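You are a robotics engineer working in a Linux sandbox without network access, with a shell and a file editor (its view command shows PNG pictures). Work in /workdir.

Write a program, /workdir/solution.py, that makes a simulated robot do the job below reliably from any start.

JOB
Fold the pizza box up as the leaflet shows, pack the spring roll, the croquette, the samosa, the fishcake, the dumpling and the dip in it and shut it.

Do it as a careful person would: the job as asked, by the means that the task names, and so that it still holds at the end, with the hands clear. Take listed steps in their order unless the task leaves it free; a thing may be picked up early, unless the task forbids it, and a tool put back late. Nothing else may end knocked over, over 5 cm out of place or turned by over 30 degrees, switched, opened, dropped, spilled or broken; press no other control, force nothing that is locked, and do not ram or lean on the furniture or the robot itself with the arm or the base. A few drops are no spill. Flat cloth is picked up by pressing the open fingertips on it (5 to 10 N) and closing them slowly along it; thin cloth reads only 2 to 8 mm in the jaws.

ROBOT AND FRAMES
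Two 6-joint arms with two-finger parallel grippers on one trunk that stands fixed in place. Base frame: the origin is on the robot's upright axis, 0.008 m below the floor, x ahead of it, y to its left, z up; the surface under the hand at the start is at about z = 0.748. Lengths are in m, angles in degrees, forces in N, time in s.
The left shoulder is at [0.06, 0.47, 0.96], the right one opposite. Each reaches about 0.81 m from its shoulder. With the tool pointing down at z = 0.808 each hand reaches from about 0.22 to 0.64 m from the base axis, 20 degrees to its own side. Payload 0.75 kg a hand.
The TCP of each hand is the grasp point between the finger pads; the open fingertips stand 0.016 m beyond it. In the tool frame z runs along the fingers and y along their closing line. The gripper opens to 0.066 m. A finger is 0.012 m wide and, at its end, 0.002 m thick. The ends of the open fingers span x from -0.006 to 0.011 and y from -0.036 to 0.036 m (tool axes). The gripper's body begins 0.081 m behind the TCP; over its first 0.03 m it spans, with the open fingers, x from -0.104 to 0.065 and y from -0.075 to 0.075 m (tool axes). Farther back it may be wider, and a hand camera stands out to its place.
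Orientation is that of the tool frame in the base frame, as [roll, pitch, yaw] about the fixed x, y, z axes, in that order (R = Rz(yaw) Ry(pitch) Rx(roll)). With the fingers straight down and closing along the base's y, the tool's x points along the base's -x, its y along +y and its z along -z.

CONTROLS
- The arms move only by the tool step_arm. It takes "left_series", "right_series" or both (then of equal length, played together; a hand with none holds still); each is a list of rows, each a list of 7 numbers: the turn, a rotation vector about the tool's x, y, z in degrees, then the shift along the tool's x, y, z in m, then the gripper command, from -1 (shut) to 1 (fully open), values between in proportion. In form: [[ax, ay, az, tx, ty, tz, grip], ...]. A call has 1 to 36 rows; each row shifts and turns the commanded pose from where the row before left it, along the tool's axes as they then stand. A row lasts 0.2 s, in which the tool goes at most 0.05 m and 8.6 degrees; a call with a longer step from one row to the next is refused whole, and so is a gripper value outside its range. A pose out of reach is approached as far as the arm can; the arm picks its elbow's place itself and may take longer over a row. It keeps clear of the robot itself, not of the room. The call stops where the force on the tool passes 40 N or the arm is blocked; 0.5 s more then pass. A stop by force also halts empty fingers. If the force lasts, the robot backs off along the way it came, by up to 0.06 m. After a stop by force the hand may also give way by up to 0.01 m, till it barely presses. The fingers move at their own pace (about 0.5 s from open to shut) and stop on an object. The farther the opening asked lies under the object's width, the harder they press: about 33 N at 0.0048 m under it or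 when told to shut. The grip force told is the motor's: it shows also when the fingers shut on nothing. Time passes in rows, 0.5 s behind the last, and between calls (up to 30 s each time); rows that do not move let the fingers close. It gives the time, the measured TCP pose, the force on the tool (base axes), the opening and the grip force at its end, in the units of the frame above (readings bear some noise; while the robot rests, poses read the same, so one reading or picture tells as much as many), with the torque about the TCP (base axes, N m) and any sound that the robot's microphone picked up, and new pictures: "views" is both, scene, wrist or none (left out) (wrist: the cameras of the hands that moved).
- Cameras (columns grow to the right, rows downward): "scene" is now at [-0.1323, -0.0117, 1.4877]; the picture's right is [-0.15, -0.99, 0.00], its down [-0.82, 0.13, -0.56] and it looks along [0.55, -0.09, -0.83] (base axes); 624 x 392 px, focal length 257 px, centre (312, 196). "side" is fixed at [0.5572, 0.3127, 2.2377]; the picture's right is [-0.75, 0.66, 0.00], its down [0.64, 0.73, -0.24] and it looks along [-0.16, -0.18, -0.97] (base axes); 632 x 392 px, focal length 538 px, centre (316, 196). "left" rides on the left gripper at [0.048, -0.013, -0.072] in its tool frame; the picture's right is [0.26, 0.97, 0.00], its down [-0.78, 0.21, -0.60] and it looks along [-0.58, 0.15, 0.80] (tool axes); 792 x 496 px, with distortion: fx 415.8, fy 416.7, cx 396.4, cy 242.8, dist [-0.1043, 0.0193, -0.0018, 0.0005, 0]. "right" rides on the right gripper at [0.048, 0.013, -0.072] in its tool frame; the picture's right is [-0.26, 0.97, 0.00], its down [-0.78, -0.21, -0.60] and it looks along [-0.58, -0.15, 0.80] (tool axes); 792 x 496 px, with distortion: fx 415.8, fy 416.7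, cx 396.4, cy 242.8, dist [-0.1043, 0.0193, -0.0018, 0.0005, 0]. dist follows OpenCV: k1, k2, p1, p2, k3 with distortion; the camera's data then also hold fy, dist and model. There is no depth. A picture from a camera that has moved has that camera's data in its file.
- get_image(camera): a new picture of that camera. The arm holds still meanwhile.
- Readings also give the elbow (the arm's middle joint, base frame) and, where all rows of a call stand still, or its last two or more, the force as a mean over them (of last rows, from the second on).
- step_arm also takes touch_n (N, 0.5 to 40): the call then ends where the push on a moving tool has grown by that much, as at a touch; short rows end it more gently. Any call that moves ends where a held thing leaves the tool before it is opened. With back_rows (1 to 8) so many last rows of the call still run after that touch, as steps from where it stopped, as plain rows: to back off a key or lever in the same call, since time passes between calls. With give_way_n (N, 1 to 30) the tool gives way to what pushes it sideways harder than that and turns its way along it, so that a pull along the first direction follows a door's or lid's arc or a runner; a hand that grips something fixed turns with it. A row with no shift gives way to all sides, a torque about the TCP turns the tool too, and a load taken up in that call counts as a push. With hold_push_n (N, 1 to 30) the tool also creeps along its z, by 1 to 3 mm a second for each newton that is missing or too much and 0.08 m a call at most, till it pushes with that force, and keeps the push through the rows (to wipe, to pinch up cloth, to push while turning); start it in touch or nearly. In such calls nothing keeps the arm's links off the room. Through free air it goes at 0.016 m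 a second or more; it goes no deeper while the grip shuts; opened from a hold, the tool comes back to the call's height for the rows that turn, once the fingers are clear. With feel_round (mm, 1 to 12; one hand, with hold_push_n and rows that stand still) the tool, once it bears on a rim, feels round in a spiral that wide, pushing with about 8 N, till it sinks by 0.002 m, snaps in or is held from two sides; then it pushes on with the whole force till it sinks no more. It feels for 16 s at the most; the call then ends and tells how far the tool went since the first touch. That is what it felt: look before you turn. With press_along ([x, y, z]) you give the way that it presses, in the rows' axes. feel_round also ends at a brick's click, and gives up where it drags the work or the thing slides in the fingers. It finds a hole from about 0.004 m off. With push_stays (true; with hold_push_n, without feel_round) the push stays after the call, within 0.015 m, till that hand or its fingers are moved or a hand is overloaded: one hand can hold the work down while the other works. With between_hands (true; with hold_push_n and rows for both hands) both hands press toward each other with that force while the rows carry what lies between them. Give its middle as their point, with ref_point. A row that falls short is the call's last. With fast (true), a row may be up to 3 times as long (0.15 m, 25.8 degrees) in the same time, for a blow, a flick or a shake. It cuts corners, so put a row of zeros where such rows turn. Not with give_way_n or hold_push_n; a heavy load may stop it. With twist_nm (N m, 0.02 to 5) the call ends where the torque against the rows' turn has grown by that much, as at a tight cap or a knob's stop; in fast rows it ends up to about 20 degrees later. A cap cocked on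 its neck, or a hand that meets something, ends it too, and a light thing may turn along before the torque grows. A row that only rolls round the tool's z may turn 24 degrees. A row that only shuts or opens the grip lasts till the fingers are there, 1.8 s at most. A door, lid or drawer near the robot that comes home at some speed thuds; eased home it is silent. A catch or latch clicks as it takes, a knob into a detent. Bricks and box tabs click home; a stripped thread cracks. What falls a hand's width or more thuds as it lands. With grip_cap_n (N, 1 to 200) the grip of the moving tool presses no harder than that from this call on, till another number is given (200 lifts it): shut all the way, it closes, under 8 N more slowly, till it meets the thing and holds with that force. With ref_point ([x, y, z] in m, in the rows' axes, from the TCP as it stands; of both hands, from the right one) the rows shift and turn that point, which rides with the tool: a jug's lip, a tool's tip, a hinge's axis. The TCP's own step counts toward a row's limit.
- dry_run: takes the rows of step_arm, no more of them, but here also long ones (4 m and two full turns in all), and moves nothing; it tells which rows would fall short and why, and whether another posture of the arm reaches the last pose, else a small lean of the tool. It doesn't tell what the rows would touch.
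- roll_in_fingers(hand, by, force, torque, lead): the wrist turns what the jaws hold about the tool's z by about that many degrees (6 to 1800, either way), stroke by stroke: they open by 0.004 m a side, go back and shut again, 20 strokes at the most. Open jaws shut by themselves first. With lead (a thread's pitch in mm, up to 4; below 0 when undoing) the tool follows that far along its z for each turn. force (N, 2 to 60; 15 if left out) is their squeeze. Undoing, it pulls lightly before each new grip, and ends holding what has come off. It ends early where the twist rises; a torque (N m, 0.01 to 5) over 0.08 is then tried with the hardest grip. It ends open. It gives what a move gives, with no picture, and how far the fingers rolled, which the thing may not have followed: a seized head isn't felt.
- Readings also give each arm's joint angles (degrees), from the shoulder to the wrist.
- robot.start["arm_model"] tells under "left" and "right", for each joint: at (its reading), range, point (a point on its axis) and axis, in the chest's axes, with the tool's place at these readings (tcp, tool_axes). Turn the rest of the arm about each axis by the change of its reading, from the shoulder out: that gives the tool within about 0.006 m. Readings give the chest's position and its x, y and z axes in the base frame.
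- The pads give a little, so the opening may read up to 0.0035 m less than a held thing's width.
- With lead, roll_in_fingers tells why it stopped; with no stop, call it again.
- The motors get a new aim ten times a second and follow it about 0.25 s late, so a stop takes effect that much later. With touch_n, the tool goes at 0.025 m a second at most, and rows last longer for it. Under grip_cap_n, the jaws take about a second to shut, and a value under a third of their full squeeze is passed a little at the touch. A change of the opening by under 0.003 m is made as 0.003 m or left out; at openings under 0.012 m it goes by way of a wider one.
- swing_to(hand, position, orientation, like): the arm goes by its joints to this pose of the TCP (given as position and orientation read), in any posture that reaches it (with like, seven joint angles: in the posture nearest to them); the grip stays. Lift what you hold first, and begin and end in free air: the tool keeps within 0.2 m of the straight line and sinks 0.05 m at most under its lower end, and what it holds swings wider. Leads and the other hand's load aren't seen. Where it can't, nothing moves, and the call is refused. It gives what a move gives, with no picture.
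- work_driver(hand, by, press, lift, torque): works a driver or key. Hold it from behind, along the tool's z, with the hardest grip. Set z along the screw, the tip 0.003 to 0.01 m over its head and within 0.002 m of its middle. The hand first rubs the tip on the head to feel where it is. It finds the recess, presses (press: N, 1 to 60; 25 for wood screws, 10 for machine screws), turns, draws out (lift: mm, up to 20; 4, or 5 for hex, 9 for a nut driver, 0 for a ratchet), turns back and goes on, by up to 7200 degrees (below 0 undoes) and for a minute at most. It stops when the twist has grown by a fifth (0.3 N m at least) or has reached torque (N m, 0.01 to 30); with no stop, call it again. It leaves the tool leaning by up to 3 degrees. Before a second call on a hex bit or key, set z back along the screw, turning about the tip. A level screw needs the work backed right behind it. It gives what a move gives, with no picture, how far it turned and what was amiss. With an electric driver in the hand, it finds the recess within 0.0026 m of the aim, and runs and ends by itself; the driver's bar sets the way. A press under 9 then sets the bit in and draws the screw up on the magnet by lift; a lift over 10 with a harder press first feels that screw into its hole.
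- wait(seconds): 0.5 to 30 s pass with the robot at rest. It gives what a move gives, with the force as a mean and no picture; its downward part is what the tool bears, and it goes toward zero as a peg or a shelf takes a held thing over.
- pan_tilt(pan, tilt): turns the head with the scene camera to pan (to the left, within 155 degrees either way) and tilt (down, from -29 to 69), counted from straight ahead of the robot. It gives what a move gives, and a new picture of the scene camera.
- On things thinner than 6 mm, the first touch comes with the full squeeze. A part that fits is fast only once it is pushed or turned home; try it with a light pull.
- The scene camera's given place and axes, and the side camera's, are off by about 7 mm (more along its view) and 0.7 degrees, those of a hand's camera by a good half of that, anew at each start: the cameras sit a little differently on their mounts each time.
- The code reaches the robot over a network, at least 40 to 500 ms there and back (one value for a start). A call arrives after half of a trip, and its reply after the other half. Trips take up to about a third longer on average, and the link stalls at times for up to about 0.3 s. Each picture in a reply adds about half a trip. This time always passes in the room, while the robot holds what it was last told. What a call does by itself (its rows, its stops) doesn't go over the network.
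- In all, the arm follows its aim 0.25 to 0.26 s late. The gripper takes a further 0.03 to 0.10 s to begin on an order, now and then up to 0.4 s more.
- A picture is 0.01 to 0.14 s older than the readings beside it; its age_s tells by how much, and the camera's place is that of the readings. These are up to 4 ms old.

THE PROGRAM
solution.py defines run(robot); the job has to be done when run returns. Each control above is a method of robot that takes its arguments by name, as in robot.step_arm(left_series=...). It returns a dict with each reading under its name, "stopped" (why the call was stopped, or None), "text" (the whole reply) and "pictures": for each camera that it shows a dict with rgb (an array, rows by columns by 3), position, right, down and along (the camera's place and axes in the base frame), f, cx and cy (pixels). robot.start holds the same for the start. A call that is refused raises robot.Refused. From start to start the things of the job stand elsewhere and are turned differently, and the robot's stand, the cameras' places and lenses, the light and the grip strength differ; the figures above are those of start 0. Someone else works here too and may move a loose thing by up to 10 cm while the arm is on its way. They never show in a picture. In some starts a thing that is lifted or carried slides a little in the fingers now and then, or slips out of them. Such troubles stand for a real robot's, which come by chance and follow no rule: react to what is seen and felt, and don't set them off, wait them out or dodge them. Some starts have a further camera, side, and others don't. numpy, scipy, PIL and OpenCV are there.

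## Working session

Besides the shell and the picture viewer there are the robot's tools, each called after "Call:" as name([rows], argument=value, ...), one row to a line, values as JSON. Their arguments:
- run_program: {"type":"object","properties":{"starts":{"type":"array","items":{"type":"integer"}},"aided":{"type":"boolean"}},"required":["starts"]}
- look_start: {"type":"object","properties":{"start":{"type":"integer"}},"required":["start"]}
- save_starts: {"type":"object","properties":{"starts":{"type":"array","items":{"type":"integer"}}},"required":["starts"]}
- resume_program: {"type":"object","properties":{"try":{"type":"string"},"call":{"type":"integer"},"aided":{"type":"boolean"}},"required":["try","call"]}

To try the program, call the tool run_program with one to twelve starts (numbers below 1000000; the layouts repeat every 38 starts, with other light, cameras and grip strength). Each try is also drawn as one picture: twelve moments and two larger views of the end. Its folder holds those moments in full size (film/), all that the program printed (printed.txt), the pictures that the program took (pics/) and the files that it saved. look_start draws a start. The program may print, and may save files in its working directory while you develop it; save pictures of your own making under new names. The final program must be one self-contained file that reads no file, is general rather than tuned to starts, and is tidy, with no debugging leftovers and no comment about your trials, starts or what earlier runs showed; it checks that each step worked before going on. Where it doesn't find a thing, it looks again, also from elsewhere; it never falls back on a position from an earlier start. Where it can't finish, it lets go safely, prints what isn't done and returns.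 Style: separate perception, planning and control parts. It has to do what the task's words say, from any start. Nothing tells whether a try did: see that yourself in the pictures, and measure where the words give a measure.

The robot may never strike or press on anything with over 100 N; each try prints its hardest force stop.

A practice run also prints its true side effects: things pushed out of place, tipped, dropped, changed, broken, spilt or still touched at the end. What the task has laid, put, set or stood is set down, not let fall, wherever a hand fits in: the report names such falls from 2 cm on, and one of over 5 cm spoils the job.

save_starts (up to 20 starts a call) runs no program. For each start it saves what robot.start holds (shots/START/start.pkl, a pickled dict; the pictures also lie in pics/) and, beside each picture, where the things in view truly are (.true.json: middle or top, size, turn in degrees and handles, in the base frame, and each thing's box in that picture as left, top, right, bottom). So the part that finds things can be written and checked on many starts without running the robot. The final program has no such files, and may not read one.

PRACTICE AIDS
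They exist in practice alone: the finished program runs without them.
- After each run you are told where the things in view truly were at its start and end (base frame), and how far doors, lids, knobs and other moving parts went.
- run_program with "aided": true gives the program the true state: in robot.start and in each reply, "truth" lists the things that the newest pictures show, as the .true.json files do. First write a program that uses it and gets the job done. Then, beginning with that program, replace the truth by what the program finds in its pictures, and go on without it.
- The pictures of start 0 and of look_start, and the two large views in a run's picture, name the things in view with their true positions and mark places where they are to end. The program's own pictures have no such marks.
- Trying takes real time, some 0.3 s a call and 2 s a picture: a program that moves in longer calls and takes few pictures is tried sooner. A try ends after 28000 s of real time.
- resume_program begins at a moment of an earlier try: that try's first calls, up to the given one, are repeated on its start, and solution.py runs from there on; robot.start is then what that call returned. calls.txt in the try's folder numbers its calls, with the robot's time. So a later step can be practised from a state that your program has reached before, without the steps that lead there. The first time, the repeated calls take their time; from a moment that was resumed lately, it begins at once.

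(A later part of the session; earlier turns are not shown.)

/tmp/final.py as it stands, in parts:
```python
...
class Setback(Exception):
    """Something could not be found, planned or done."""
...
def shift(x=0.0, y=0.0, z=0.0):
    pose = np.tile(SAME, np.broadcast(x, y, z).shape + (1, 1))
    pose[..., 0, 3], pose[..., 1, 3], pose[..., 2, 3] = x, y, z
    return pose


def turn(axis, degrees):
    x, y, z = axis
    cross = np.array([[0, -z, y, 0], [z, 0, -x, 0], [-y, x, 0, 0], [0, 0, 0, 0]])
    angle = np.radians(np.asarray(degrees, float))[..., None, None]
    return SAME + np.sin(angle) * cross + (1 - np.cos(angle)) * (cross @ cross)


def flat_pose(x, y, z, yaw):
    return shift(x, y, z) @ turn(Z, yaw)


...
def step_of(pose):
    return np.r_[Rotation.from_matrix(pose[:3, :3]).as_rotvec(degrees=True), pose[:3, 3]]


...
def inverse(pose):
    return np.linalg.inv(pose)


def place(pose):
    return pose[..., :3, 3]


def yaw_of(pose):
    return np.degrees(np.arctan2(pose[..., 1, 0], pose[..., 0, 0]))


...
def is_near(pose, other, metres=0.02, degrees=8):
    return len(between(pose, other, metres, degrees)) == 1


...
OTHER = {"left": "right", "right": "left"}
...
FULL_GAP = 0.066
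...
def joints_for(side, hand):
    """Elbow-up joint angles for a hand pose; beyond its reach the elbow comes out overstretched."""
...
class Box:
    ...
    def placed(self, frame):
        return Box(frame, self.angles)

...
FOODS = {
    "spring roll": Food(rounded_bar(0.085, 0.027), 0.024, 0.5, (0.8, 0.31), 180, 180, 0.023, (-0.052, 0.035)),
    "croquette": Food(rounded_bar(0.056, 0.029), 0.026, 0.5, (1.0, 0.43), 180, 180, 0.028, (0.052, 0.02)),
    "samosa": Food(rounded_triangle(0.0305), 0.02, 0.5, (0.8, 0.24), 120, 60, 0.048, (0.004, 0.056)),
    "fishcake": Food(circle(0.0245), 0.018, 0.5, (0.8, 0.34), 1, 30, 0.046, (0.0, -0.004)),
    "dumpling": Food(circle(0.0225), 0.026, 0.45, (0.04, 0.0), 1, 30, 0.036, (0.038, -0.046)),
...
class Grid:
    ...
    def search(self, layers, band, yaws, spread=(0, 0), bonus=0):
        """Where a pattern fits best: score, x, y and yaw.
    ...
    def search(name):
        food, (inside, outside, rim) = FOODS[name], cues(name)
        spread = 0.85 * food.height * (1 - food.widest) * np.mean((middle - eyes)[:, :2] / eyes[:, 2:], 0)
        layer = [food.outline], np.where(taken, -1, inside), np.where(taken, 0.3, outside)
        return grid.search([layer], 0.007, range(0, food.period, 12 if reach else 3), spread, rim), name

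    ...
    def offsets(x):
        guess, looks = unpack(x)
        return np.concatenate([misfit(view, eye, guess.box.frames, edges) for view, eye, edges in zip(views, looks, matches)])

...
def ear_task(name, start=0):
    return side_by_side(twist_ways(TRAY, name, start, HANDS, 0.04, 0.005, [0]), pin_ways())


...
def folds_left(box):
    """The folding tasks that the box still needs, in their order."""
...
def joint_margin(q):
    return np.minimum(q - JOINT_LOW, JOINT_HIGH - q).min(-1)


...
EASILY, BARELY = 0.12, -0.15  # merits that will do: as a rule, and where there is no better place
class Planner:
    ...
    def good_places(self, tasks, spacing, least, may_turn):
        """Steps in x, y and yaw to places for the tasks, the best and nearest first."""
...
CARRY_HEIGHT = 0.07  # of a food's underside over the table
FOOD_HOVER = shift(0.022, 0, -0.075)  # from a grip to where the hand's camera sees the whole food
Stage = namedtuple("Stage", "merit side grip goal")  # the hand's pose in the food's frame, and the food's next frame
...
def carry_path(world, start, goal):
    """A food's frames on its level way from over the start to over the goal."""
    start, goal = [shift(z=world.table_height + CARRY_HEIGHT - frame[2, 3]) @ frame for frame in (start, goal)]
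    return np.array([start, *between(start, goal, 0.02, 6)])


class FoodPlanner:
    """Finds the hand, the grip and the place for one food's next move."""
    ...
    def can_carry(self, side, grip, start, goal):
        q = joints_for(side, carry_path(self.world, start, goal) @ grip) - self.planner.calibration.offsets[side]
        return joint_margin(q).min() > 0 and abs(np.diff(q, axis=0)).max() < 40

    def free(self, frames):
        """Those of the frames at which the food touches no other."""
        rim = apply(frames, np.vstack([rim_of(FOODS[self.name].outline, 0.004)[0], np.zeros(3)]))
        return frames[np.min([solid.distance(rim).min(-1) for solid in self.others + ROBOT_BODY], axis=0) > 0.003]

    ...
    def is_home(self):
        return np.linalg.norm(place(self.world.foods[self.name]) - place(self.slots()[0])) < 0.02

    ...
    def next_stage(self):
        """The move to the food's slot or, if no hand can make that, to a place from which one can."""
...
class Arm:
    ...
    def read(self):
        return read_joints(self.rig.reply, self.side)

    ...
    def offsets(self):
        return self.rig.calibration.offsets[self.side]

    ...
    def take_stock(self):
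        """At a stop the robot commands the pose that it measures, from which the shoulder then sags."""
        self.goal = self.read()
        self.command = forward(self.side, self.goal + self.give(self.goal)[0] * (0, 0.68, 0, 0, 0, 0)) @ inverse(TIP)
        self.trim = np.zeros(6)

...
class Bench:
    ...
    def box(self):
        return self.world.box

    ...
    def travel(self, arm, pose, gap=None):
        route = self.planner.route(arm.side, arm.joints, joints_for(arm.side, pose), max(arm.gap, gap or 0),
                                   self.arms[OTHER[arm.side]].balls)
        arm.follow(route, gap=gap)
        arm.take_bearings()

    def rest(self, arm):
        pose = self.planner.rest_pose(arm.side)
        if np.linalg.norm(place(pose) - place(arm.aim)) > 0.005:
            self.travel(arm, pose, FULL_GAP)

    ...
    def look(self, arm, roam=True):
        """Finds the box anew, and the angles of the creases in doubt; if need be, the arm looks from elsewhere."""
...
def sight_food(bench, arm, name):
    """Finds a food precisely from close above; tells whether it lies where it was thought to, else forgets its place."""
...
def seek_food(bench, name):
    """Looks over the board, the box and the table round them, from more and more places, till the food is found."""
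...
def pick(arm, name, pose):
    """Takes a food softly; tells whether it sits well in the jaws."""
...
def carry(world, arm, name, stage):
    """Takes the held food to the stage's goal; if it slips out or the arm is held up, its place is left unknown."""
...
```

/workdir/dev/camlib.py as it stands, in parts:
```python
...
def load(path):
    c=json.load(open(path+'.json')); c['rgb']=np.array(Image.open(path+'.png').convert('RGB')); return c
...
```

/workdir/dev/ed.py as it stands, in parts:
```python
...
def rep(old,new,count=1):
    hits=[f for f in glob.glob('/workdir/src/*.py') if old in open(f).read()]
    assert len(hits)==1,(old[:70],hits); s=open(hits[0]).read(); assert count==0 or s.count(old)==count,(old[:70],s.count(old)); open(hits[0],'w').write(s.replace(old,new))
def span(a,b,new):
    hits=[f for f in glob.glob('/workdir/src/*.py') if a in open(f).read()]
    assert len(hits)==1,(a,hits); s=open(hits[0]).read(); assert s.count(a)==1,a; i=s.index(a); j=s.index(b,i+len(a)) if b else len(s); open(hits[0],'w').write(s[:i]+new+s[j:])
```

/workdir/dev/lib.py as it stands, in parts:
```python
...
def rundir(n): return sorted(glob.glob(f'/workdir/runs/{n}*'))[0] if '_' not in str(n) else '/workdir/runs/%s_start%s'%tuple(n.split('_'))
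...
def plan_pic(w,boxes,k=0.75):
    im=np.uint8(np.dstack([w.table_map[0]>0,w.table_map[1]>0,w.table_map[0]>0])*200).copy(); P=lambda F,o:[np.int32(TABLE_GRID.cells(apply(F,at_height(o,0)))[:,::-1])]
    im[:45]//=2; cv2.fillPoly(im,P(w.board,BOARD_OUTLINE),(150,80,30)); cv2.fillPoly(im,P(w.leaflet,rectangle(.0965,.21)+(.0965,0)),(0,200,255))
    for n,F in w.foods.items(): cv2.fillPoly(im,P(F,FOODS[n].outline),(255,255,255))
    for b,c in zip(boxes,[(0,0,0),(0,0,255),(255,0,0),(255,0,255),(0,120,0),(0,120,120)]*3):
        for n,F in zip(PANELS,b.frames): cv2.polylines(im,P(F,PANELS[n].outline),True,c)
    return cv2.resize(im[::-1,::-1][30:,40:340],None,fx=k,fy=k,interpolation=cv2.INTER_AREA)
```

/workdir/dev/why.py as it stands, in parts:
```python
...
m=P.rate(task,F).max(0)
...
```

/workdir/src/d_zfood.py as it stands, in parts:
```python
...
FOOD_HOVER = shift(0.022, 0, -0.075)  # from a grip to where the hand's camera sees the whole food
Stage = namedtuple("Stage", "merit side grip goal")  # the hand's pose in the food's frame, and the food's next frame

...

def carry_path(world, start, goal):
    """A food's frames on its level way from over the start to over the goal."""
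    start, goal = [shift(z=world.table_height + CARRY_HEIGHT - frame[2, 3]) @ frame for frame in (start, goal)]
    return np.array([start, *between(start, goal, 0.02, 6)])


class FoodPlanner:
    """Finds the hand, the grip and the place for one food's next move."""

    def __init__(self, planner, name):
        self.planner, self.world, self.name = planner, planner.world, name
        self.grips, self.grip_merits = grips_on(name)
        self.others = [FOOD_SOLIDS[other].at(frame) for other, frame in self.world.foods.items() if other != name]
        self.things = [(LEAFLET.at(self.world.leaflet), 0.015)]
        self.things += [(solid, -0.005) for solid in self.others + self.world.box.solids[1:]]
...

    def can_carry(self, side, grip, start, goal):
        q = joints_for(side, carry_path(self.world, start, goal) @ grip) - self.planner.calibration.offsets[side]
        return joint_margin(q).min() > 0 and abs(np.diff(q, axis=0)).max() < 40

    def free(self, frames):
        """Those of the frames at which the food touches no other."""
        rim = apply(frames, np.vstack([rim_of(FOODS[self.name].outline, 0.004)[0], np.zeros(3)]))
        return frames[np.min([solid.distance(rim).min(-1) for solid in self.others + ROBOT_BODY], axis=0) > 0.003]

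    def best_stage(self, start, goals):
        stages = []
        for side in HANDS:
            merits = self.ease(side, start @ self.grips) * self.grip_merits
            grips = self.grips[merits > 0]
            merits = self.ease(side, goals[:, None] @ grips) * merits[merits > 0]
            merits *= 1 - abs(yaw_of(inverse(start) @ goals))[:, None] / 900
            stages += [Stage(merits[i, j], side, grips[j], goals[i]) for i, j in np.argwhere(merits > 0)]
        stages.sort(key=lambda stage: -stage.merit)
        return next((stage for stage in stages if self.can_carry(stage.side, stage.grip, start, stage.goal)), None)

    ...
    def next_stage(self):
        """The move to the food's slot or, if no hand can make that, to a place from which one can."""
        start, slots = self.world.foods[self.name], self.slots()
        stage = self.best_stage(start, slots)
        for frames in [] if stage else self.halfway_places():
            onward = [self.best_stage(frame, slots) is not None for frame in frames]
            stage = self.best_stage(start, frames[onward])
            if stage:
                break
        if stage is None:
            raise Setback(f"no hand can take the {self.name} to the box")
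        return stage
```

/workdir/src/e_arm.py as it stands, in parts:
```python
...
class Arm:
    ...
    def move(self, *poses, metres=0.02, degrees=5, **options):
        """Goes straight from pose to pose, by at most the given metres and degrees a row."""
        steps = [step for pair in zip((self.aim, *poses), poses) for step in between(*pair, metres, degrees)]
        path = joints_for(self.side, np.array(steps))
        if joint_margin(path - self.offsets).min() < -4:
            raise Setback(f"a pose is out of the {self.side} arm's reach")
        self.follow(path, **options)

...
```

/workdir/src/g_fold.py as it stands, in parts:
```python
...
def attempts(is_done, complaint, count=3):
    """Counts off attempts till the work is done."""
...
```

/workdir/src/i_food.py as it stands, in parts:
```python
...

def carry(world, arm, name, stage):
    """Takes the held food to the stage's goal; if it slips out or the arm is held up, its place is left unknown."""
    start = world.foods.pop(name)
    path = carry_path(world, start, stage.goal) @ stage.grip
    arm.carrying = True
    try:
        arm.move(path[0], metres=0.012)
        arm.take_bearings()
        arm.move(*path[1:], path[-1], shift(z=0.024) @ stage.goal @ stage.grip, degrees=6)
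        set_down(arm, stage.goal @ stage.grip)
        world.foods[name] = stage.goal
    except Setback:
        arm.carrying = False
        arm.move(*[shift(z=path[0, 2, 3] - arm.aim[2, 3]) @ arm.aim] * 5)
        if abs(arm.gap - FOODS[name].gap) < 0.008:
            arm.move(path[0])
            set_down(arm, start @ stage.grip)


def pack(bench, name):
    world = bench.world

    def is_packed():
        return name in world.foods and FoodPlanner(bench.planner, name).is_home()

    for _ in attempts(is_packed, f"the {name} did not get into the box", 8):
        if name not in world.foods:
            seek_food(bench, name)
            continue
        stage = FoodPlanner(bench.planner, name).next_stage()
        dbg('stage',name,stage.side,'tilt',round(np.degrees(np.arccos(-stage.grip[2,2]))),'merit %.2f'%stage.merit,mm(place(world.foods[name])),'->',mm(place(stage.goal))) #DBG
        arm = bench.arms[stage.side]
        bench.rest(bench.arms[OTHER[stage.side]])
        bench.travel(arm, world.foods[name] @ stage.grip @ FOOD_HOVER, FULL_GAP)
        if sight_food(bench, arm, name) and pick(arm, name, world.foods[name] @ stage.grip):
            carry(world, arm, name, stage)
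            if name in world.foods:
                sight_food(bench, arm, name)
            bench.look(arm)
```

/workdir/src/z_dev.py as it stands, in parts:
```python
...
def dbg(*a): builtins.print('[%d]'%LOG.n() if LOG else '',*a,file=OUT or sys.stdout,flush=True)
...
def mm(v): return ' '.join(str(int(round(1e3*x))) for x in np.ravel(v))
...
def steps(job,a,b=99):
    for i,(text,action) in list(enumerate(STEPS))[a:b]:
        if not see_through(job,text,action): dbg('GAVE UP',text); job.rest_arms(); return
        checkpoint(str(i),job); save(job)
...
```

```bash
cd /workdir; grep -n -A25 "CK 8 " runs/103_start432/out.txt | cut -c1-220 | head -50; cat dev/lib.py dev/ed.py dev/cl.py
```

```text
114:[773] CK 8 t=1672 real=2137
115-[773] stage croquette right tilt 29 merit 0.26 377 -199 753 -> 404 83 746
116-[777] foods 3 cro74:?
117-[779] pick lag 1 1 3
118-[785] NOTE right hand out of reach, approached as far as the arm can row 7 (row 7: joint 6 at its end (1 is at the shoulder); short by 0.008 m and 7.0 degrees)
119-[786] NOTE right hand out of reach, approached as far as the arm can row 1 (row 1: joint 6 at its end (1 is at the shoulder); short by 0.01 m and 6.0 degrees)
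120-[787] NOTE right hand out of reach, approached as far as the arm can row 1 (row 1: joint 6 at its end (1 is at the shoulder); short by 0.009 m and 6.0 degrees)
121-[788] NOTE right hand out of reach, approached as far as the arm can row 1 (row 1: joint 6 at its end (1 is at the shoulder); short by 0.012 m and 8.0 degrees)
122-[789] NOTE right hand out of reach, approached as far as the arm can row 1 (row 1: joint 6 at its end (1 is at the shoulder); short by 0.011 m and 7.0 degrees)
123-[790] NOTE right hand out of reach, approached as far as the arm can row 1 (row 1: joint 6 at its end (1 is at the shoulder); short by 0.011 m and 7.0 degrees)
124-[791] NOTE right hand out of reach, approached as far as the arm can row 1 (row 1: joint 6 at its end (1 is at the shoulder); short by 0.013 m and 8.0 degrees)
125-[792] NOTE right hand out of reach, approached as far as the arm can row 1 (row 1: joint 6 at its end (1 is at the shoulder); short by 0.012 m and 8.0 degrees)
126-[793] NOTE right hand out of reach, approached as far as the arm can row 1 (row 1: joint 6 at its end (1 is at the shoulder); short by 0.012 m and 7.0 degrees)
127-[794] NOTE right hand out of reach, approached as far as the arm can row 1 (row 1: joint 6 at its end (1 is at the shoulder); short by 0.013 m and 8.0 degrees)
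128-[795] NOTE right hand out of reach, approached as far as the arm can row 1 (row 1: joint 6 at its end (1 is at the shoulder); short by 0.013 m and 8.0 degrees)
129-[796] NOTE right hand out of reach, approached as far as the arm can row 1 (row 1: joint 6 at its end (1 is at the shoulder); short by 0.012 m and 8.0 degrees)
130-[797] NOTE right hand out of reach, approached as far as the arm can row 1 (row 1: joint 6 at its end (1 is at the shoulder); short by 0.012 m and 7.0 degrees)
131-[798] NOTE right hand out of reach, approached as far as the arm can row 1 (row 1: joint 6 at its end (1 is at the shoulder); short by 0.013 m and 8.0 degrees)
132-[799] NOTE right hand out of reach, approached as far as the arm can row 1 (row 1: joint 6 at its end (1 is at the shoulder); short by 0.013 m and 8.0 degrees)
133-[800] NOTE right hand out of reach, approached as far as the arm can row 1 (row 1: joint 6 at its end (1 is at the shoulder); short by 0.012 m and 8.0 degrees)
134-[801] NOTE right hand out of reach, approached as far as the arm can row 1 (row 1: joint 6 at its end (1 is at the shoulder); short by 0.013 m and 8.0 degrees)
135-[802] NOTE right hand out of reach, approached as far as the arm can row 1 (row 1: joint 6 at its end (1 is at the shoulder); short by 0.013 m and 8.0 degrees)
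136-[803] NOTE right hand out of reach, approached as far as the arm can row 1 (row 1: joint 6 at its end (1 is at the shoulder); short by 0.013 m and 8.0 degrees)
137-[804] NOTE right hand out of reach, approached as far as the arm can row 1 (row 1: joint 6 at its end (1 is at the shoulder); short by 0.014 m and 8.0 degrees)
138-[805] NOTE right hand out of reach, approached as far as the arm can row 1 (row 1: joint 6 at its end (1 is at the shoulder); short by 0.014 m and 8.0 degrees)
139-[806] NOTE right hand out of reach, approached as far as the arm can row 1 (row 1: joint 6 at its end (1 is at the shoulder); short by 0.013 m and 8.0 degrees)
import pickle,json,glob,sys,time,os
for f in sorted(glob.glob('/workdir/src/[a-y]_*.py')): exec(compile(open(f).read(),f,'exec'))
np.set_printoptions(precision=3,suppress=True,linewidth=200)
def things(s):
    T={}
    for f in glob.glob(f'/workdir/shots/{s}/pics/*.true.json'):
        for t in json.load(open(f))['things']: T[t['name']]=t
    return T
def overlay(view,world,eye=None,names=PARTS,scale=1.0):
    eye=view.eye if eye is None else eye; im=np.clip(view.colour[...,::-1]*view.calibration.gains[view.camera][::-1]*190,0,255).astype(np.uint8).copy(); im[view.hidden,0]=110
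    e=match_edges(view,eye,world,names,0.002,3); uv=view.project(moved(part_frames(world)[e.parts],e.points),eye); im=cv2.resize(im,None,fx=scale,fy=scale,interpolation=cv2.INTER_AREA)
    for p,w in zip((uv+0.5)*scale-0.5,e.weights): cv2.circle(im,np.int32(p*16).tolist(),20,(0,0,255) if w==0 else (0,255,0) if w==1 else (255,255,0),-1,16,4)
    return im
def sheet(ims,cols,out='/tmp/m.png',labels=None):
    h=max(i.shape[0] for i in ims);w=max(i.shape[1] for i in ims); S=np.zeros((h*((len(ims)+cols-1)//cols),w*cols,3),np.uint8)
    for k,i in enumerate(ims):
        S[k//cols*h:,k%cols*w:][:i.shape[0],:i.shape[1]]=i
        if labels: cv2.putText(S,str(labels[k]),(k%cols*w+3,k//cols*h+14),0,0.5,(0,255,255),1,16)
    cv2.imwrite(out,S)
exec(compile(open('/workdir/src/z_dev.py').read(),'/workdir/src/z_dev.py','exec'))
def rundir(n): return sorted(glob.glob(f'/workdir/runs/{n}*'))[0] if '_' not in str(n) else '/workdir/runs/%s_start%s'%tuple(n.split('_'))
def revive(d,l,cal):
    v=View.__new__(View); v.camera=l['camera']; v.calibration=cal; v.picture=l['picture']|{'rgb':cv2.imread(d+'/'+l['picture']['file'])[...,::-1]}; v.joints=l['joints']; v.gaps=l['gaps']; v.hidden=v.robot_mask()
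    colour=cv2.GaussianBlur(v.picture["rgb"].astype(np.float32),(0,0),1.0)+3; v.colour=colour/np.percentile(colour[...,0][~v.hidden],80); return v
def offline_world(s):
    f,b,l,m,foods=pickle.load(open('/workdir/dev/worlds.pkl','rb'))[s]; w=World(Box(f),b,l); w.table_map=m; w.foods=foods; return w
def plan_pic(w,boxes,k=0.75):
    im=np.uint8(np.dstack([w.table_map[0]>0,w.table_map[1]>0,w.table_map[0]>0])*200).copy(); P=lambda F,o:[np.int32(TABLE_GRID.cells(apply(F,at_height(o,0)))[:,::-1])]
    im[:45]//=2; cv2.fillPoly(im,P(w.board,BOARD_OUTLINE),(150,80,30)); cv2.fillPoly(im,P(w.leaflet,rectangle(.0965,.21)+(.0965,0)),(0,200,255))
    for n,F in w.foods.items(): cv2.fillPoly(im,P(F,FOODS[n].outline),(255,255,255))
    for b,c in zip(boxes,[(0,0,0),(0,0,255),(255,0,0),(255,0,255),(0,120,0),(0,120,120)]*3):
        for n,F in zip(PANELS,b.frames): cv2.polylines(im,P(F,PANELS[n].outline),True,c)
    return cv2.resize(im[::-1,::-1][30:,40:340],None,fx=k,fy=k,interpolation=cv2.INTER_AREA)
import sys,glob
def rep(old,new,count=1):
    hits=[f for f in glob.glob('/workdir/src/*.py') if old in open(f).read()]
    assert len(hits)==1,(old[:70],hits); s=open(hits[0]).read(); assert count==0 or s.count(old)==count,(old[:70],s.count(old)); open(hits[0],'w').write(s.replace(old,new))
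def span(a,b,new):
    hits=[f for f in glob.glob('/workdir/src/*.py') if a in open(f).read()]
    assert len(hits)==1,(a,hits); s=open(hits[0]).read(); assert s.count(a)==1,a; i=s.index(a); j=s.index(b,i+len(a)) if b else len(s); open(hits[0],'w').write(s[:i]+new+s[j:])
exec(open('/workdir/dev/lib.py').read())
d=rundir(sys.argv[1]); L=pickle.load(open(d+'/log.pkl','rb')); cal,w,looks=load(d+'/looks.pkl'); n0=load(d+'/ck_end.pkl')[0]-len(L)+1; a,b=int(sys.argv[2]),int(sys.argv[3])
for i in range(a,min(b+1,n0+len(L))):
    n,k,r=L[i-n0]
    if n!='step_arm': continue
    F=([l['result'][0] for l in looks if l['n']<=i and l['result']] or [w.box.frame])[-1]
    for h in HANDS:
        if h+'_series' in k:
            R=np.array(k[h+'_series']); q=read_joints(r,h); H=inverse(F)@forward(h,q+cal.offsets[h]); g=r[h+'_finger_gap']; T=apply(H,[(0,g/2,0),(0,-g/2,0)])*1e3
            print(i,h[0],len(R),'%.0f,%.0f,%.1f|%.0f,%.0f,%.1f'%tuple(T.ravel()),'F%d,%d,%d'%tuple(r[h+'_wrist_force']),'g%.1f/%.0f f%.0f'%(g*1e3,(R[-1,6]+1)*33,r[h+'_finger_force']),*(q.round().astype(int) if i==a or len(sys.argv)>4 else ()),(r['stopped'] or '')[:40])
```

```bash
cd /workdir; export OMP_NUM_THREADS=1; python3 dev/cl.py 103_432 774 788 q; cat > /tmp/a.py <<'E'
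exec(open('dev/lib.py').read())
d=rundir('103_432'); n,b=load(d+'/ck_8.pkl'); w=b.world
fp=FoodPlanner(b.planner,'croquette'); st=fp.next_stage(); off=b.rig.calibration.offsets['right']; print(off)
print(yaw_of(w.foods['croquette']),yaw_of(st.goal))
q=joints_for('right',carry_path(w,w.foods['croquette'],st.goal)@st.grip)-off; print(q.round(0))
fl=load(d+'/flooks.pkl'); F=fl[3]['result']['croquette']; print(place(F),yaw_of(F))
E
python3 /tmp/a.py
```

```text
774 r 33 115,-218,94.5|51,-212,109.5 F-5,-6,1 g66.1/66 f0 45 52 51 -9 107 146 
775 r 1 117,-217,66.0|53,-211,80.6 F0,1,2 g66.1/66 f0 45 54 52 -9 103 146 
778 r 3 97,-253,45.7|50,-247,57.1 F7,6,-2 g48.7/47 f0 43 48 68 -8 93 146 
779 r 5 85,-268,12.8|41,-263,23.5 F2,2,0 g45.9/47 f0 43 48 76 -8 85 147 
780 r 1 85,-268,12.6|42,-263,23.2 F-3,-3,10 g45.1/47 f0 43 48 75 -8 86 147 
781 r 1 85,-268,13.0|42,-263,23.6 F-1,0,6 g45.1/47 f0 43 48 75 -8 86 147 
782 r 4 79,-267,13.1|51,-264,19.6 F3,4,5 g28.6/0 f3 43 48 75 -8 86 147 
783 r 4 79,-267,13.1|51,-264,19.6 F3,4,5 g28.6/0 f4 43 48 75 -8 86 147 
784 r 5 76,-269,68.9|49,-266,75.7 F0,0,-2 g28.8/0 f4 43 42 75 -8 92 146 
785 r 33 70,-218,70.3|49,-200,77.7 F-3,-3,0 g28.8/0 f5 41 48 63 8 96 175 
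786 r 28 70,-218,70.7|49,-200,78.3 F-5,-4,1 g28.8/0 f4 40 48 63 8 96 175 
787 r 28 71,-217,70.1|51,-199,77.7 F1,0,0 g28.8/0 f4 40 48 63 9 95 175 
788 r 27 72,-218,70.2|51,-199,78.1 F0,0,0 g28.8/0 f4 40 48 63 9 95 175 
[-1.183 -0.075 -0.051  4.908 -0.445 -1.487]
84.0 -98.32579332808024
[[ 44.  42.  74.  -9.  93. 144.]
 [ 45.  43.  72. -11.  93. 140.]
 [ 47.  44.  70. -13.  94. 137.]
 [ 49.  45.  69. -15.  94. 133.]
 [ 51.  46.  67. -17.  94. 129.]
 [ 52.  46.  66. -19.  93. 125.]
 [ 54.  47.  65. -21.  93. 120.]
 [ 55.  47.  64. -23.  92. 116.]
 [ 56.  48.  64. -24.  91. 112.]
 [ 58.  48.  63. -26.  90. 108.]
 [ 59.  48.  63. -28.  88. 104.]
 [ 60.  48.  63. -29.  86. 100.]
 [ 61.  48.  63. -31.  84.  95.]
 [ 62.  48.  63. -32.  82.  91.]
 [ 62.  48.  64. -33.  80.  87.]
 [ 63.  47.  64. -34.  77.  83.]
 [ 64.  47.  65. -35.  74.  78.]
 [ 64.  47.  65. -36.  72.  74.]
 [ 64.  46.  66. -36.  69.  69.]
 [ 65.  46.  67. -36.  66.  65.]
 [ 65.  46.  67. -37.  63.  60.]
 [ 65.  46.  67. -36.  60.  55.]
 [ 65.  46.  68. -36.  57.  49.]
 [ 64.  46.  68. -35.  54.  43.]
 [ 64.  46.  67. -33.  51.  37.]
 [ 64.  46.  67. -31.  49.  30.]
 [ 63.  46.  66. -28.  47.  22.]
 [ 63.  47.  65. -25.  45.  14.]
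 [ 62.  48.  63. -21.  44.   5.]
 [ 62.  49.  61. -17.  43.  -4.]
 [ 61.  50.  58. -12.  44. -13.]]
[ 0.375 -0.2    0.753] 81.0
```

```bash
cd /workdir; export OMP_NUM_THREADS=1; cat > /tmp/e.py <<'E'
exec(open('dev/ed.py').read())
span('def carry_path(world, start, goal):','class FoodPlanner','')
span('    def can_carry(self, side, grip, start, goal):','    def free(self, frames):','''    def carry_path(self, start, stage, margin=0):
        """Hand poses on the level way from over the start to over the goal, turning as the wrist allows; else None."""
        shortest = yaw_of(inverse(start) @ stage.goal)
        for turned in shortest, shortest - 360 * np.sign(shortest):
            count = int(max(np.linalg.norm(place(stage.goal) - place(start)) / 0.02, abs(turned) / 6)) + 2
            x, y, _ = np.linspace(place(start), place(stage.goal), count).T
            yaws = yaw_of(start) + np.linspace(0, turned, count)
            poses = flat_pose(x, y, self.world.table_height + CARRY_HEIGHT, yaws) @ stage.grip
            q = joints_for(stage.side, poses) - self.planner.calibration.offsets[stage.side]
            if abs(turned) < 200 and joint_margin(q).min() > margin and abs(np.diff(q, axis=0)).max() < 40:
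                return poses
        return None

''')
rep('''Stage = namedtuple("Stage", "merit side grip goal")''','''Stage = namedtuple("Stage", "merit name side grip goal")''')
rep('''Stage(merits[i, j], side, grips[j], goals[i])''','''Stage(merits[i, j], self.name, side, grips[j], goals[i])''')
rep('''if self.can_carry(stage.side, stage.grip, start, stage.goal)), None)''','''if self.carry_path(start, stage) is not None), None)''')
rep('''to a place from which one can."""''','''to a place from which one can; else None."""''')
rep('''        if stage is None:
            raise Setback(f"no hand can take the {self.name} to the box")
        return stage
''','''        return stage


def stage_toward(planner, name):
    """The next move of that food or, if it is hemmed in, of a neighbour."""
    foods = planner.world.foods
    spans = {other: np.linalg.norm(place(frame) - place(foods[name])) for other, frame in foods.items()}
    for other in sorted(spans, key=spans.get):
        food_planner = FoodPlanner(planner, other)
        if spans[other] < 0.08 and not food_planner.is_home() and (stage := food_planner.next_stage()):
            return stage
    raise Setback(f"no hand can take the {name} to the box")
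''')
span('def carry(world, arm, name, stage):','    arm.carrying = True','''def carry(world, arm, stage, path):
    """Takes the held food to the stage's goal; if it slips out or the arm is held up, its place is left unknown."""
    start = world.foods.pop(stage.name)
''')
rep('''        world.foods[name] = stage.goal
''','''        world.foods[stage.name] = stage.goal
''')
rep('''        if abs(arm.gap - FOODS[name].gap) < 0.008:
''','''        if abs(arm.gap - FOODS[stage.name].gap) < 0.008:
''')
span('def pack(bench, name):',None,'''def move_food(bench, stage):
    world, name, arm = bench.world, stage.name, bench.arms[stage.side]
    dbg('stage',name,stage.side,'tilt',round(np.degrees(np.arccos(-stage.grip[2,2]))),'merit %.2f'%stage.merit,mm(place(world.foods[name])),'->',mm(place(stage.goal))) #DBG
    bench.rest(bench.arms[OTHER[stage.side]])
    bench.travel(arm, world.foods[name] @ stage.grip @ FOOD_HOVER, FULL_GAP)
    if not sight_food(bench, arm, name):
        return
    path = FoodPlanner(bench.planner, name).carry_path(world.foods[name], stage, margin=-1)
    if path is not None and pick(arm, name, world.foods[name] @ stage.grip):
        carry(world, arm, stage, path)
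        if name in world.foods:
            sight_food(bench, arm, name)
        bench.look(arm)


def pack(bench, name):
    def is_packed():
        return name in bench.world.foods and FoodPlanner(bench.planner, name).is_home()

    for _ in attempts(is_packed, f"the {name} did not get into the box", 8):
        if name in bench.world.foods:
            move_food(bench, stage_toward(bench.planner, name))
        else:
            seek_food(bench, name)


''')
rep('''        if joint_margin(path - self.offsets).min() < -4:
''','''        if joint_margin(path - self.offsets).min() < -4 or abs(np.diff([self.joints, *path], axis=0)).max() > 180:
''')
rep('''            steps = steps[sources[min(int(re.search(r"row (\\d+)", trouble)[1]), len(rows)) - 1]:]
''','''            steps = steps[sources[min(int(re.search(r"row (\\d+)", trouble)[1]), len(rows)) - 1]:]
        if not is_near(self.hand, self.aim, 0.03, 12): dbg('far lag',mm(self.lag),step_of(inverse(self.hand)@self.aim)[:3].round()) #DBG
        if not is_near(self.hand, self.aim, 0.06, 25):
            self.take_stock()
            raise Setback(f"the {self.side} hand fell far short of its aim")
''')
E
python3 /tmp/e.py; cat > /tmp/a.py <<'E'
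exec(open('dev/lib.py').read())
d=rundir('103_432'); n,b=load(d+'/ck_8.pkl'); w=b.world
st=stage_toward(b.planner,'croquette'); off=b.rig.calibration.offsets['right']
print(st.name,st.merit,yaw_of(st.goal))
fl=load(d+'/flooks.pkl'); F=fl[3]['result']['croquette']; w.foods['croquette']=F
p=FoodPlanner(b.planner,'croquette').carry_path(F,st,-1); print((joints_for('right',p)-off)[::6].round())
n,b=load(d+'/ck_end.pkl'); t=time.time(); st=stage_toward(b.planner,'croquette'); print(st.name,st.merit,time.time()-t)
b.world.foods[st.name]=st.goal;  st=stage_toward(b.planner,'croquette'); print(st.name,st.merit,time.time()-t)
E
python3 /tmp/a.py; grep -n "FoodPlanner\|can_carry\|carry_path\|Stage" dev/*.py | cut -c1-200; cat src/g_fold.py
```

```text
croquette 0.25670983611455295 -98.32579332808024
[[ 43.  42.  75.  -8.  93. 147.]
 [ 53.  47.  65. -20.  94. 123.]
 [ 60.  48.  62. -30.  86.  98.]
 [ 64.  47.  65. -36.  71.  73.]
 [ 65.  46.  67. -34.  54.  42.]
 [ 62.  49.  61. -17.  43.  -4.]]
samosa 0.13278615191748475 0.8936893939971924
croquette 0.2993481240142316 0.900209903717041
dev/mc.py:39:                st=FoodPlanner(P,name).next_stage(); w.foods[name]=st.goal; out.append(st.side[0])
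dev/mc.py:40:                if FoodPlanner(P,name).is_home(): break
dev/sim.py:20:                    try: st=FoodPlanner(P,name).next_stage()
# ===========================================================================
# Control: folding the tray
# ===========================================================================

def attempts(is_done, complaint, count=3):
    """Counts off attempts till the work is done."""
    for attempt in range(count):
        if is_done():
            return
        yield attempt
    if not is_done():
        raise Setback(complaint)


def bends(bench, name, wanted):
    """Counts off attempts till a crease keeps the wanted angle; after repeated ones a little less will do."""
    for allowance in 0, 0, 3:
        if bench.box.angles[name] > wanted - allowance:
            return
        yield allowance
    if bench.box.angles[name] < wanted - 10:
        raise Setback(f"the {name} does not stay folded")


def pry_once(bench, way):
    """One fingertip pins the card by the crease; the other presses on the panel's edge and lifts it as the hand leans."""
    arm, name = bench.arms[way.side], way.pose.args[0]
    angle, crease = bench.box.angles[name], Box(bench.box.frame).crease(name, 0)
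    span = PANELS[name].width * np.cos(np.radians(angle)) + CARD / 2 * np.sin(np.radians(angle))
    inside = min(0.062 - span, 0.015 if angle < 20 else FULL_GAP)
    pose, pin = partial(way.pose, bench.box), arm.finger_toward(-crease[:3, 0])
    leans = np.arange(24, 40, 2)
    ease = bench.planner.ease(way.side, pressed(way.side, pose(inside, 0, leans, 0.056)), FULL_GAP, bench.planner.things())
    squeeze, push = (7, -12 * Z) if name in EARS else (14, -17 * Z - 3 * crease[:3, 0])
    push *= max(0.85 ** arm.stops, 0.6)  # an arm that has run into its force limit presses less

    def lean_to(lean, width, **options):
        """As the panel rises the card slips under the pin, so the hand goes out to meet the crease."""
        slip = np.interp(lean, (12, 32), (0, 0.012 * (name in SIDES)))
        arm.move(*[pose(inside - slip, arm.fingertip(pin)[2] - crease[2, 3], lean, width)] * 3, degrees=2.5, finger=pin, **options)

    bench.doubt = {name: (max(angle - 15, 0), angle + 50)}
    lean = -5.5 if angle < 12 else -1
    arm.move(pose(inside, 0.05, lean, FULL_GAP), pose(inside, 0.0135, lean, FULL_GAP), gap=FULL_GAP)
    arm.settle()
    if angle < 12:  # the outer fingertip has to lie as low as it can, so it feels for the table first
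        arm.move(pose(inside, 0.005, lean, FULL_GAP), metres=0.005)
        arm.stay(push=-6 * Z, finger=-pin)
        table, lean = arm.fingertip(-pin)[2], 0
        arm.move(*[pose(inside, table + CARD - crease[2, 3], lean, FULL_GAP)] * 3, degrees=3, push=push, finger=pin)
        for wanted in 0.0012, -0.0003:
            lean -= np.degrees((arm.fingertip(-pin)[2] - table - wanted) / FULL_GAP)
            lean_to(lean, FULL_GAP)
    else:
        arm.move(pose(inside, CARD / 2, lean, FULL_GAP), metres=0.005)
        arm.press(push, pin)
    lean_to(lean, FULL_GAP - 0.005, gap=FULL_GAP - 0.016, squeeze=squeeze)
    st=lambda:'[%d g%.1f f%.0f F%d]'%(lean,arm.gap*1e3,bench.rig.reply[arm.side+'_finger_force'],bench.rig.reply[arm.side+'_wrist_force'][2]) #DBG
    s=st() #DBG
    for lean in np.linspace(lean, max(leans[ease > 0], default=22), 6)[1:]:
        lean_to(lean, arm.gap - 0.001, gap=max(arm.gap - 0.01, inside + 0.014), squeeze=squeeze,
                push=push * np.interp(lean, (13, 30), (1, 0.65)))
        s+=st() #DBG
    bench.rig.wait(10)
    dbg(s); snap(arm.side) #DBG
    lean_to(lean, arm.gap, push=-5 * Z)
    lean_to(lean, FULL_GAP, gap=FULL_GAP)
    arm.move(*[shift(z=0.004) @ arm.aim] * 2, push=0)
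    arm.move(pose(inside, 0.06, 0, FULL_GAP), bench.box.frame @ way.keys[0])
    bench.look(arm)


def pry_up(bench, side):
    """Lifts a side off the table; each time its crease keeps a little more of the bend."""
    for _ in attempts(lambda: side in standing_sides(bench.box), f"the {side} would not come up", 10):
        ear = max(carried_by([side]) - {side}, key=bench.box.angles.get)
        if bench.box.angles[side] > 7:
            task = pry_task(side)
        else:
            task = ear_root_task(ear) if bench.box.angles[ear] > 12 else ear_lift_task(side)
        pry_once(bench, bench.get_ready(task)[0])


def overfold(arm, pose, start, top, seconds):
    """Card springs back, so a crease is held well beyond square for a while."""
    arm.move(*pose(np.linspace(start, top, int((top - start) / 6) + 2)), degrees=8)
    if arm.gap < EMPTY_GAP:
        raise Setback("the card slipped out of the jaws")
    arm.rig.wait(seconds)
    snap(arm.side,'scene',OTHER[arm.side]) #DBG
    arm.move(*pose(np.linspace(top, 93, 10)), degrees=8)
    arm.let_go(0.03)
    arm.back_off(0.045)


def fold_sides(bench):
    for name in bench.planner.sides_in_order():
        for _ in bends(bench, name, 80.5):
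            pry_up(bench, name)
            way, = bench.get_ready(side_fold_task(name))
            arm = bench.arms[way.side]
            bench.doubt = {name: (20, 110)}
            bench.grip_side(way, SIDE_GRIP)
            overfold(arm, partial(way.pose, bench.box, radius=SIDE_GRIP), 90, OVERFOLD[name], 20)
            bench.expect(dict.fromkeys(carried_by([name]), 0) | {name: 85})
            bench.look(arm)


def twist(bench, way, name, box, seconds):
    """Grips an upright panel from above and turns it about its crease, which then lies as in the given box."""
    arm, angle = bench.arms[way.side], bench.box.angles[name]
    aside = shift(*place(way.pose(bench.box, angle)) - place(way.pose(box, angle)))
    arm.move(*aside @ way.pose(box, angle, back=[0.04, 0]), gap=way.gap)
    arm.settle()
    arm.grip_card()
    overfold(arm, partial(way.pose, box), angle, OVERFOLD[name], seconds)
    bench.expect({name: 90})
    bench.look(arm)


def fold_ears(bench):
    for name in EARS:
        side = PANELS[name].parent
        for _ in bends(bench, name, 84 if "back" in name else 75):
            way, _ = bench.get_ready(ear_task(name, *rounded_angles(bench.box, [name])))
            bench.doubt = {side: (74, 96), name: (0, 130)}
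            twist(bench, way, name, bench.box.folded({side: 90}), 20)


def roll_front_over(bench, wedge):
    """Shut fingers lift the front; opened, one curls it over the ears while the other stands the wall up."""
    arm, pose = bench.arms[wedge.side], partial(wedge.pose, bench.box)
    bench.slip_under(arm, pose([-0.222, -0.205], 0.005, [32, 38]), 0.4, -3.2)
    snap('right') #DBG
    arm.move(*pose([-0.192, -0.175, -0.15], [0.022, 0.043, 0.063], 40), metres=0.008)
    snap('right') #DBG
    arm.move(pose(-0.15, 0.063, 43, -0.026), gap=0.052, metres=0.012)
    arm.move(*pose([-0.119, -0.092, -0.071, -0.069], [0.075, 0.076, 0.069, 0.049], 43, -0.026), metres=0.006)
    snap('right') #DBG
    curl = inverse(bench.box.frame) @ arm.aim
    bench.expect({"front wall": 90, "wall top": 68, "inner wall": 12})
    bench.release_hold()
    bench.glance(bench.arms[OTHER[wedge.side]])
    if not is_near(bench.box.frame @ curl, arm.aim, 0.008):
        arm.move(bench.box.frame @ curl, metres=0.004)
        bench.glance(bench.arms[OTHER[wedge.side]])


def pinch_front(bench, pinch):
    """The hand pinches the inner wall ever lower against the front wall, and so also feels where that stands."""
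    arm, helper, box = bench.arms[pinch.side], bench.arms[OTHER[pinch.side]], bench.box

    def astride(gap, z, lean=0):
        return pinch.pose(box, -HALF_LENGTH - 0.002, z, lean, gap / 2)

    def sink_to(pose, **options):
        arm.move(*[pose] * 3, metres=0.008, finger=0, **options)
        snap('left') #DBG
        if arm.is_held_up(0.009):
            raise Setback("the fingers do not get down beside the front wall")

    bench.travel(arm, box.frame @ pinch.keys[0], pinch.gap)
    arm.settle()
    arm.move(pinch.pose(box, WALL_TOP_EDGE, 0.052, 0), metres=0.008)
    sink_to(pinch.pose(box, WALL_TOP_EDGE, 0.036, 0), push=-6 * Z)
    for gap, z in (0.04, 0.034), (0.035, 0.025), (0.031, 0.014), (0.029, 0.007), (0.022, 0.007):
        sink_to(astride(gap, z), gap=gap, squeeze=FULL_SQUEEZE if z < 0.01 else 15, push=-5 * Z * (z > 0.02))
    helper.back_off(0.09)
    for _ in attempts(lambda: arm.gap < 0.0093, "the inner wall does not come up to the front wall", 6):
        # Rocking lets the inner wall rise as its tabs scrape over the floor.
        arm.move(astride(0.016, 0.009, 6), *[astride(0.011, 0.009)] * 4, degrees=1.5, gap=0)
        snap('left') #DBG
    thickness = arm.gap
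    if thickness < 2 * CARD:
        raise Setback("the inner wall slipped out of the jaws")
    # Stroke by stroke the fingers work the inner wall down, so that the tabs sink into their slots.
    for _ in range(5):
        if not bench.rig.clicks:
            arm.stay(gap=thickness + 0.003, push=0)
            arm.move(*[astride(0.011, 0.01, 4)] * 2)
            arm.stay(4, gap=0)
            arm.move(astride(0.011, 0.01, -4), degrees=1.5, push=-12 * Z)
            arm.stay(6, gap=thickness - 0.0005)
            snap('left') #DBG
    bench.expect(dict.fromkeys(FRONT, 90))
    bench.rest(helper)
    _, face, _ = apply(inverse(box.frame), arm.fingertip(arm.finger_toward(-box.frame[:3, 1])))[0]
    bench.world.update_box(bench.box.placed(box.frame @ shift(y=face + HALF_LENGTH + 0.001)))
    arm.let_go(FULL_GAP)
    arm.move(pinch.pose(bench.box, -0.085, 0.1, 0), metres=0.012)
    snap('left') #DBG


def press_tabs_in(bench, way):
    arm, pose = bench.arms[way.side], partial(way.pose, bench.box, lean=0)
    bench.travel(arm, bench.box.frame @ way.keys[0], 0)
    for aside, newtons in (0, 20), (0.003, 24), (-0.003, 24):
        arm.move(pose(WALL_TOP_EDGE + aside, 0.061))
        arm.settle()
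        arm.move(pose(WALL_TOP_EDGE + aside, 0.054), metres=0.004)
        arm.press(-12 * Z)
        arm.stay(5, push=-newtons * Z)
        snap('left') #DBG
        arm.stay(4, push=0)
        arm.move(pose(WALL_TOP_EDGE + aside, 0.085))
        if bench.rig.clicks:
            return


def fold_front(bench):
    """The front is locked once its tabs have been heard to click."""
    for _ in attempts(lambda: bench.rig.clicks, "the tabs of the front wall do not click in"):
        wedge, _, pinch, press = bench.get_ready(front_task())
        bench.doubt = dict.fromkeys(FRONT, (0, 90))
        roll_front_over(bench, wedge)
        pinch_front(bench, pinch)
        if not bench.rig.clicks:
            bench.look(bench.arms[pinch.side])
        if bench.box.angles["front wall"] > 75:
            bench.doubt = dict.fromkeys(FRONT, (0, 90))
            press_tabs_in(bench, press)
        if not bench.rig.clicks:
            bench.stand_back(bench.arms[pinch.side])
    bench.expect(dict.fromkeys(SIDES + EARS[:2] + FRONT, 90))
    bench.doubt = {}
```

```bash
cd /workdir; export OMP_NUM_THREADS=1; grep "MOVE\|ready\|EXC\|CK" runs/103_start419/out.txt | cut -c1-160 | head -50; cat dev/why.py dev/why2.py; cat > /tmp/a.py <<'E'
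exec(open('dev/lib.py').read())
d=rundir('103_419'); n,b=load(d+'/ck_end.pkl'); n0,b0=load(d+'/ck_0.pkl'); w=b.world; P=b.planner
tasks=[ear_task('near front ear'),*folds_left(b.box)]
for sp,le in (0.0125,EASILY),(0.00625,BARELY):
    st=P.good_places(tasks,sp,le+0.1,True); print(len(st),st[:5])
now=b.box.frame
cv2.imwrite('/tmp/m.png',plan_pic(w,[b0.box,b.box,b.box.placed(shift(*st[0,:2])@now@turn(Z,st[0,2]))],2))
E
rm -f /tmp/m.png; python3 /tmp/a.py
```

```text
[66] CK 0 t=156 real=208
[66] MOVE l[0.04,0] to 288 287 15
[88] ready l[fbe,0,0,1] l[fs,0.1,9,1]
[115] ready l[fs,0.1,9,1]
[142] ready l[fs,0,0,1]
[164] ready l[fs,0,0,1]
[185] ready l[fs,0,0,1]
[211] ready l[fs,0,0,1]
[224] MOVE l[fs,0.05,30,1] to 369 375 12
[249] ready l[nfe,0,0,-1] l[ns,0.1,9,-1]
[274] MOVE l[fs,0.05,30,1] to 369 375 12
[274] ready l[nfe,0,0,-1] l[ns,0.1,9,-1]
[299] MOVE l[fs,0.05,30,1] to 331 275 28
[324] ready l[ns,0.1,9,-1]
[349] MOVE l[fs,-0.05,0,1] to 375 462 -12
[371] ready l[ns,-0.07,0,-1]
[394] MOVE l[fs,-0.05,-30,-1] to 369 475 -16
[416] ready l[ns,-0.07,0,1]
[437] MOVE l[fs,-0.05,-30,1] to 369 475 -16
[461] ready l[ns,-0.07,0,1]
[488] ready l[ns,-0.05,-20,1]
[502] CK 1 t=1002 real=1181
[502] MOVE None to 366 474 -15
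[502] MOVE None to 366 474 -15
[502] MOVE None to 366 474 -15
[502] MOVE None to 366 474 -15
[502] MOVE None to 366 474 -15
[502] MOVE None to 366 474 -15
[502] EXC [('fold_ears', 2206), ('get_ready', 2005)] Setback('the box could not be brought to a place where the hands can work on it')
[513] MOVE None to 366 472 -15
[513] MOVE None to 366 472 -15
[513] MOVE None to 366 472 -15
[513] MOVE None to 366 472 -15
[513] MOVE None to 366 472 -15
[513] MOVE None to 366 472 -15
[513] EXC [('fold_ears', 2206), ('get_ready', 2005)] Setback('the box could not be brought to a place where the hands can work on it')
[521] MOVE None to 366 472 -15
[521] MOVE None to 366 472 -15
[521] MOVE None to 366 472 -15
[521] MOVE None to 366 472 -15
[521] MOVE None to 366 472 -15
[521] MOVE None to 366 472 -15
[521] EXC [('fold_ears', 2206), ('get_ready', 2005)] Setback('the box could not be brought to a place where the hands can work on it')
[529] MOVE None to 366 472 -15
[529] MOVE None to 366 472 -15
[529] MOVE None to 366 472 -15
[529] MOVE None to 366 472 -15
[529] MOVE None to 366 472 -15
[529] MOVE None to 366 472 -15
[529] EXC [('fold_ears', 2206), ('get_ready', 2005)] Setback('the box could not be brought to a place where the hands can work on it')
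exec(open('/workdir/dev/lib.py').read())
d=rundir(sys.argv[1]); n,b=load(d+'/ck_end.pkl'); w=b.world; P=Planner(w,b.rig.calibration); task=eval(sys.argv[2])
now=w.box.frame; print('now',mm(place(now)),yaw_of(now),'room',P.box_room(now[None]))
for ways in moving_ways(w.box): print('ways',len(ways),P.rate([(x,) for x in ways],now[None]).max())
x,y,yaw=np.reshape(np.meshgrid(np.arange(0.25,0.6,0.00625),np.arange(-0.1,0.5,0.0125),np.arange(-48,49,4)),(3,-1)); F=flat_pose(x,y,now[2,3],yaw)
room=np.concatenate([P.box_room(F[i:i+1000]) for i in range(0,len(F),1000)]); ok=room>-0.012; F=F[ok]; room=room[ok]; print(ok.sum(),(room>0).sum())
m=P.rate(task,F).max(0)
for lim in 0,-0.004,-0.008,-0.012:
    i=np.where(room>lim,m,-9).argsort()[::-1][:3]
    print(lim,*['[%s y%d m%.2f r%.1f]'%(mm(place(F[j])[:2]),round(yaw_of(F[j])),m[j],room[j]*1e3) for j in i])
exec(open('/workdir/dev/lib.py').read())
def explain(P,task,F):
    for way in dict.fromkeys(w for o in task for w in o):
        poses=F@way.keys; q=joints_for(way.side,poses); qq=q-P.calibration.offsets[way.side]; m=np.minimum(qq-JOINT_LOW,JOINT_HIGH-qq); k,j=np.unravel_index(m.argmin(),m.shape)
        if m.min()<-8: continue
        balls=arm_balls(way.side,q,way.gap); s='%s%s j%d@%d=%.1f'%(way.side[0],[short(a) if isinstance(a,str) else a for a in way.pose.args],j+1,k,m.min()/10)
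        for nm,solid,mg,n in [('leaf',LEAFLET.at(P.world.leaflet),0.015,99),('board',BOARD.at(P.world.board),0.004,99)]+[('body%d'%i,b,0.016,len(BALL_RADII)-6) for i,b in enumerate(ROBOT_BODY)]+[(f[:3],FOOD_SOLIDS[f].at(G),0.006,99) for f,G in P.world.foods.items()]:
            c=(solid.distance(balls)-BALL_RADII-mg)[:,:n]; k,i=np.unravel_index(c.argmin(),c.shape)
            if c.min()<0.008: s+=' %s@%d.%d=%.2f'%(nm,k,i,c.min()/0.02)
        if len(way.footing): s+=' foot %.2f'%((P.on_map(0,apply(F,way.footing)).min()-0.006)/0.02)
        if len(way.sweep): s+=' sweep %.2f'%((P.card_room(apply(F,way.sweep))-0.004)/0.015)
        if way.shove: s+=' shove %.2f'%P.shove_ease(way.shove,F[None])[0]
        print('  ',s)
if __name__=='__main__':
    d=rundir(sys.argv[1]); n,b=load(d+'/ck_end.pkl'); w=b.world; P=Planner(w,b.rig.calibration); task=eval(sys.argv[2])
    for a in sys.argv[3:]:
        x,y,yaw=eval(a); F=flat_pose(x,y,w.box.frame[2,3],yaw); print(a,'room %.1f'%(P.box_room(F[None])[0]*1e3),'merit %.2f'%P.rate(task,F[None]).max()); explain(P,task,F)
0 []
100 [[-0.003 -0.11  14.869]
 [-0.009 -0.11  14.869]
 [-0.003 -0.122 14.869]
 [-0.003 -0.147 14.869]
 [-0.015 -0.11  14.869]]
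```

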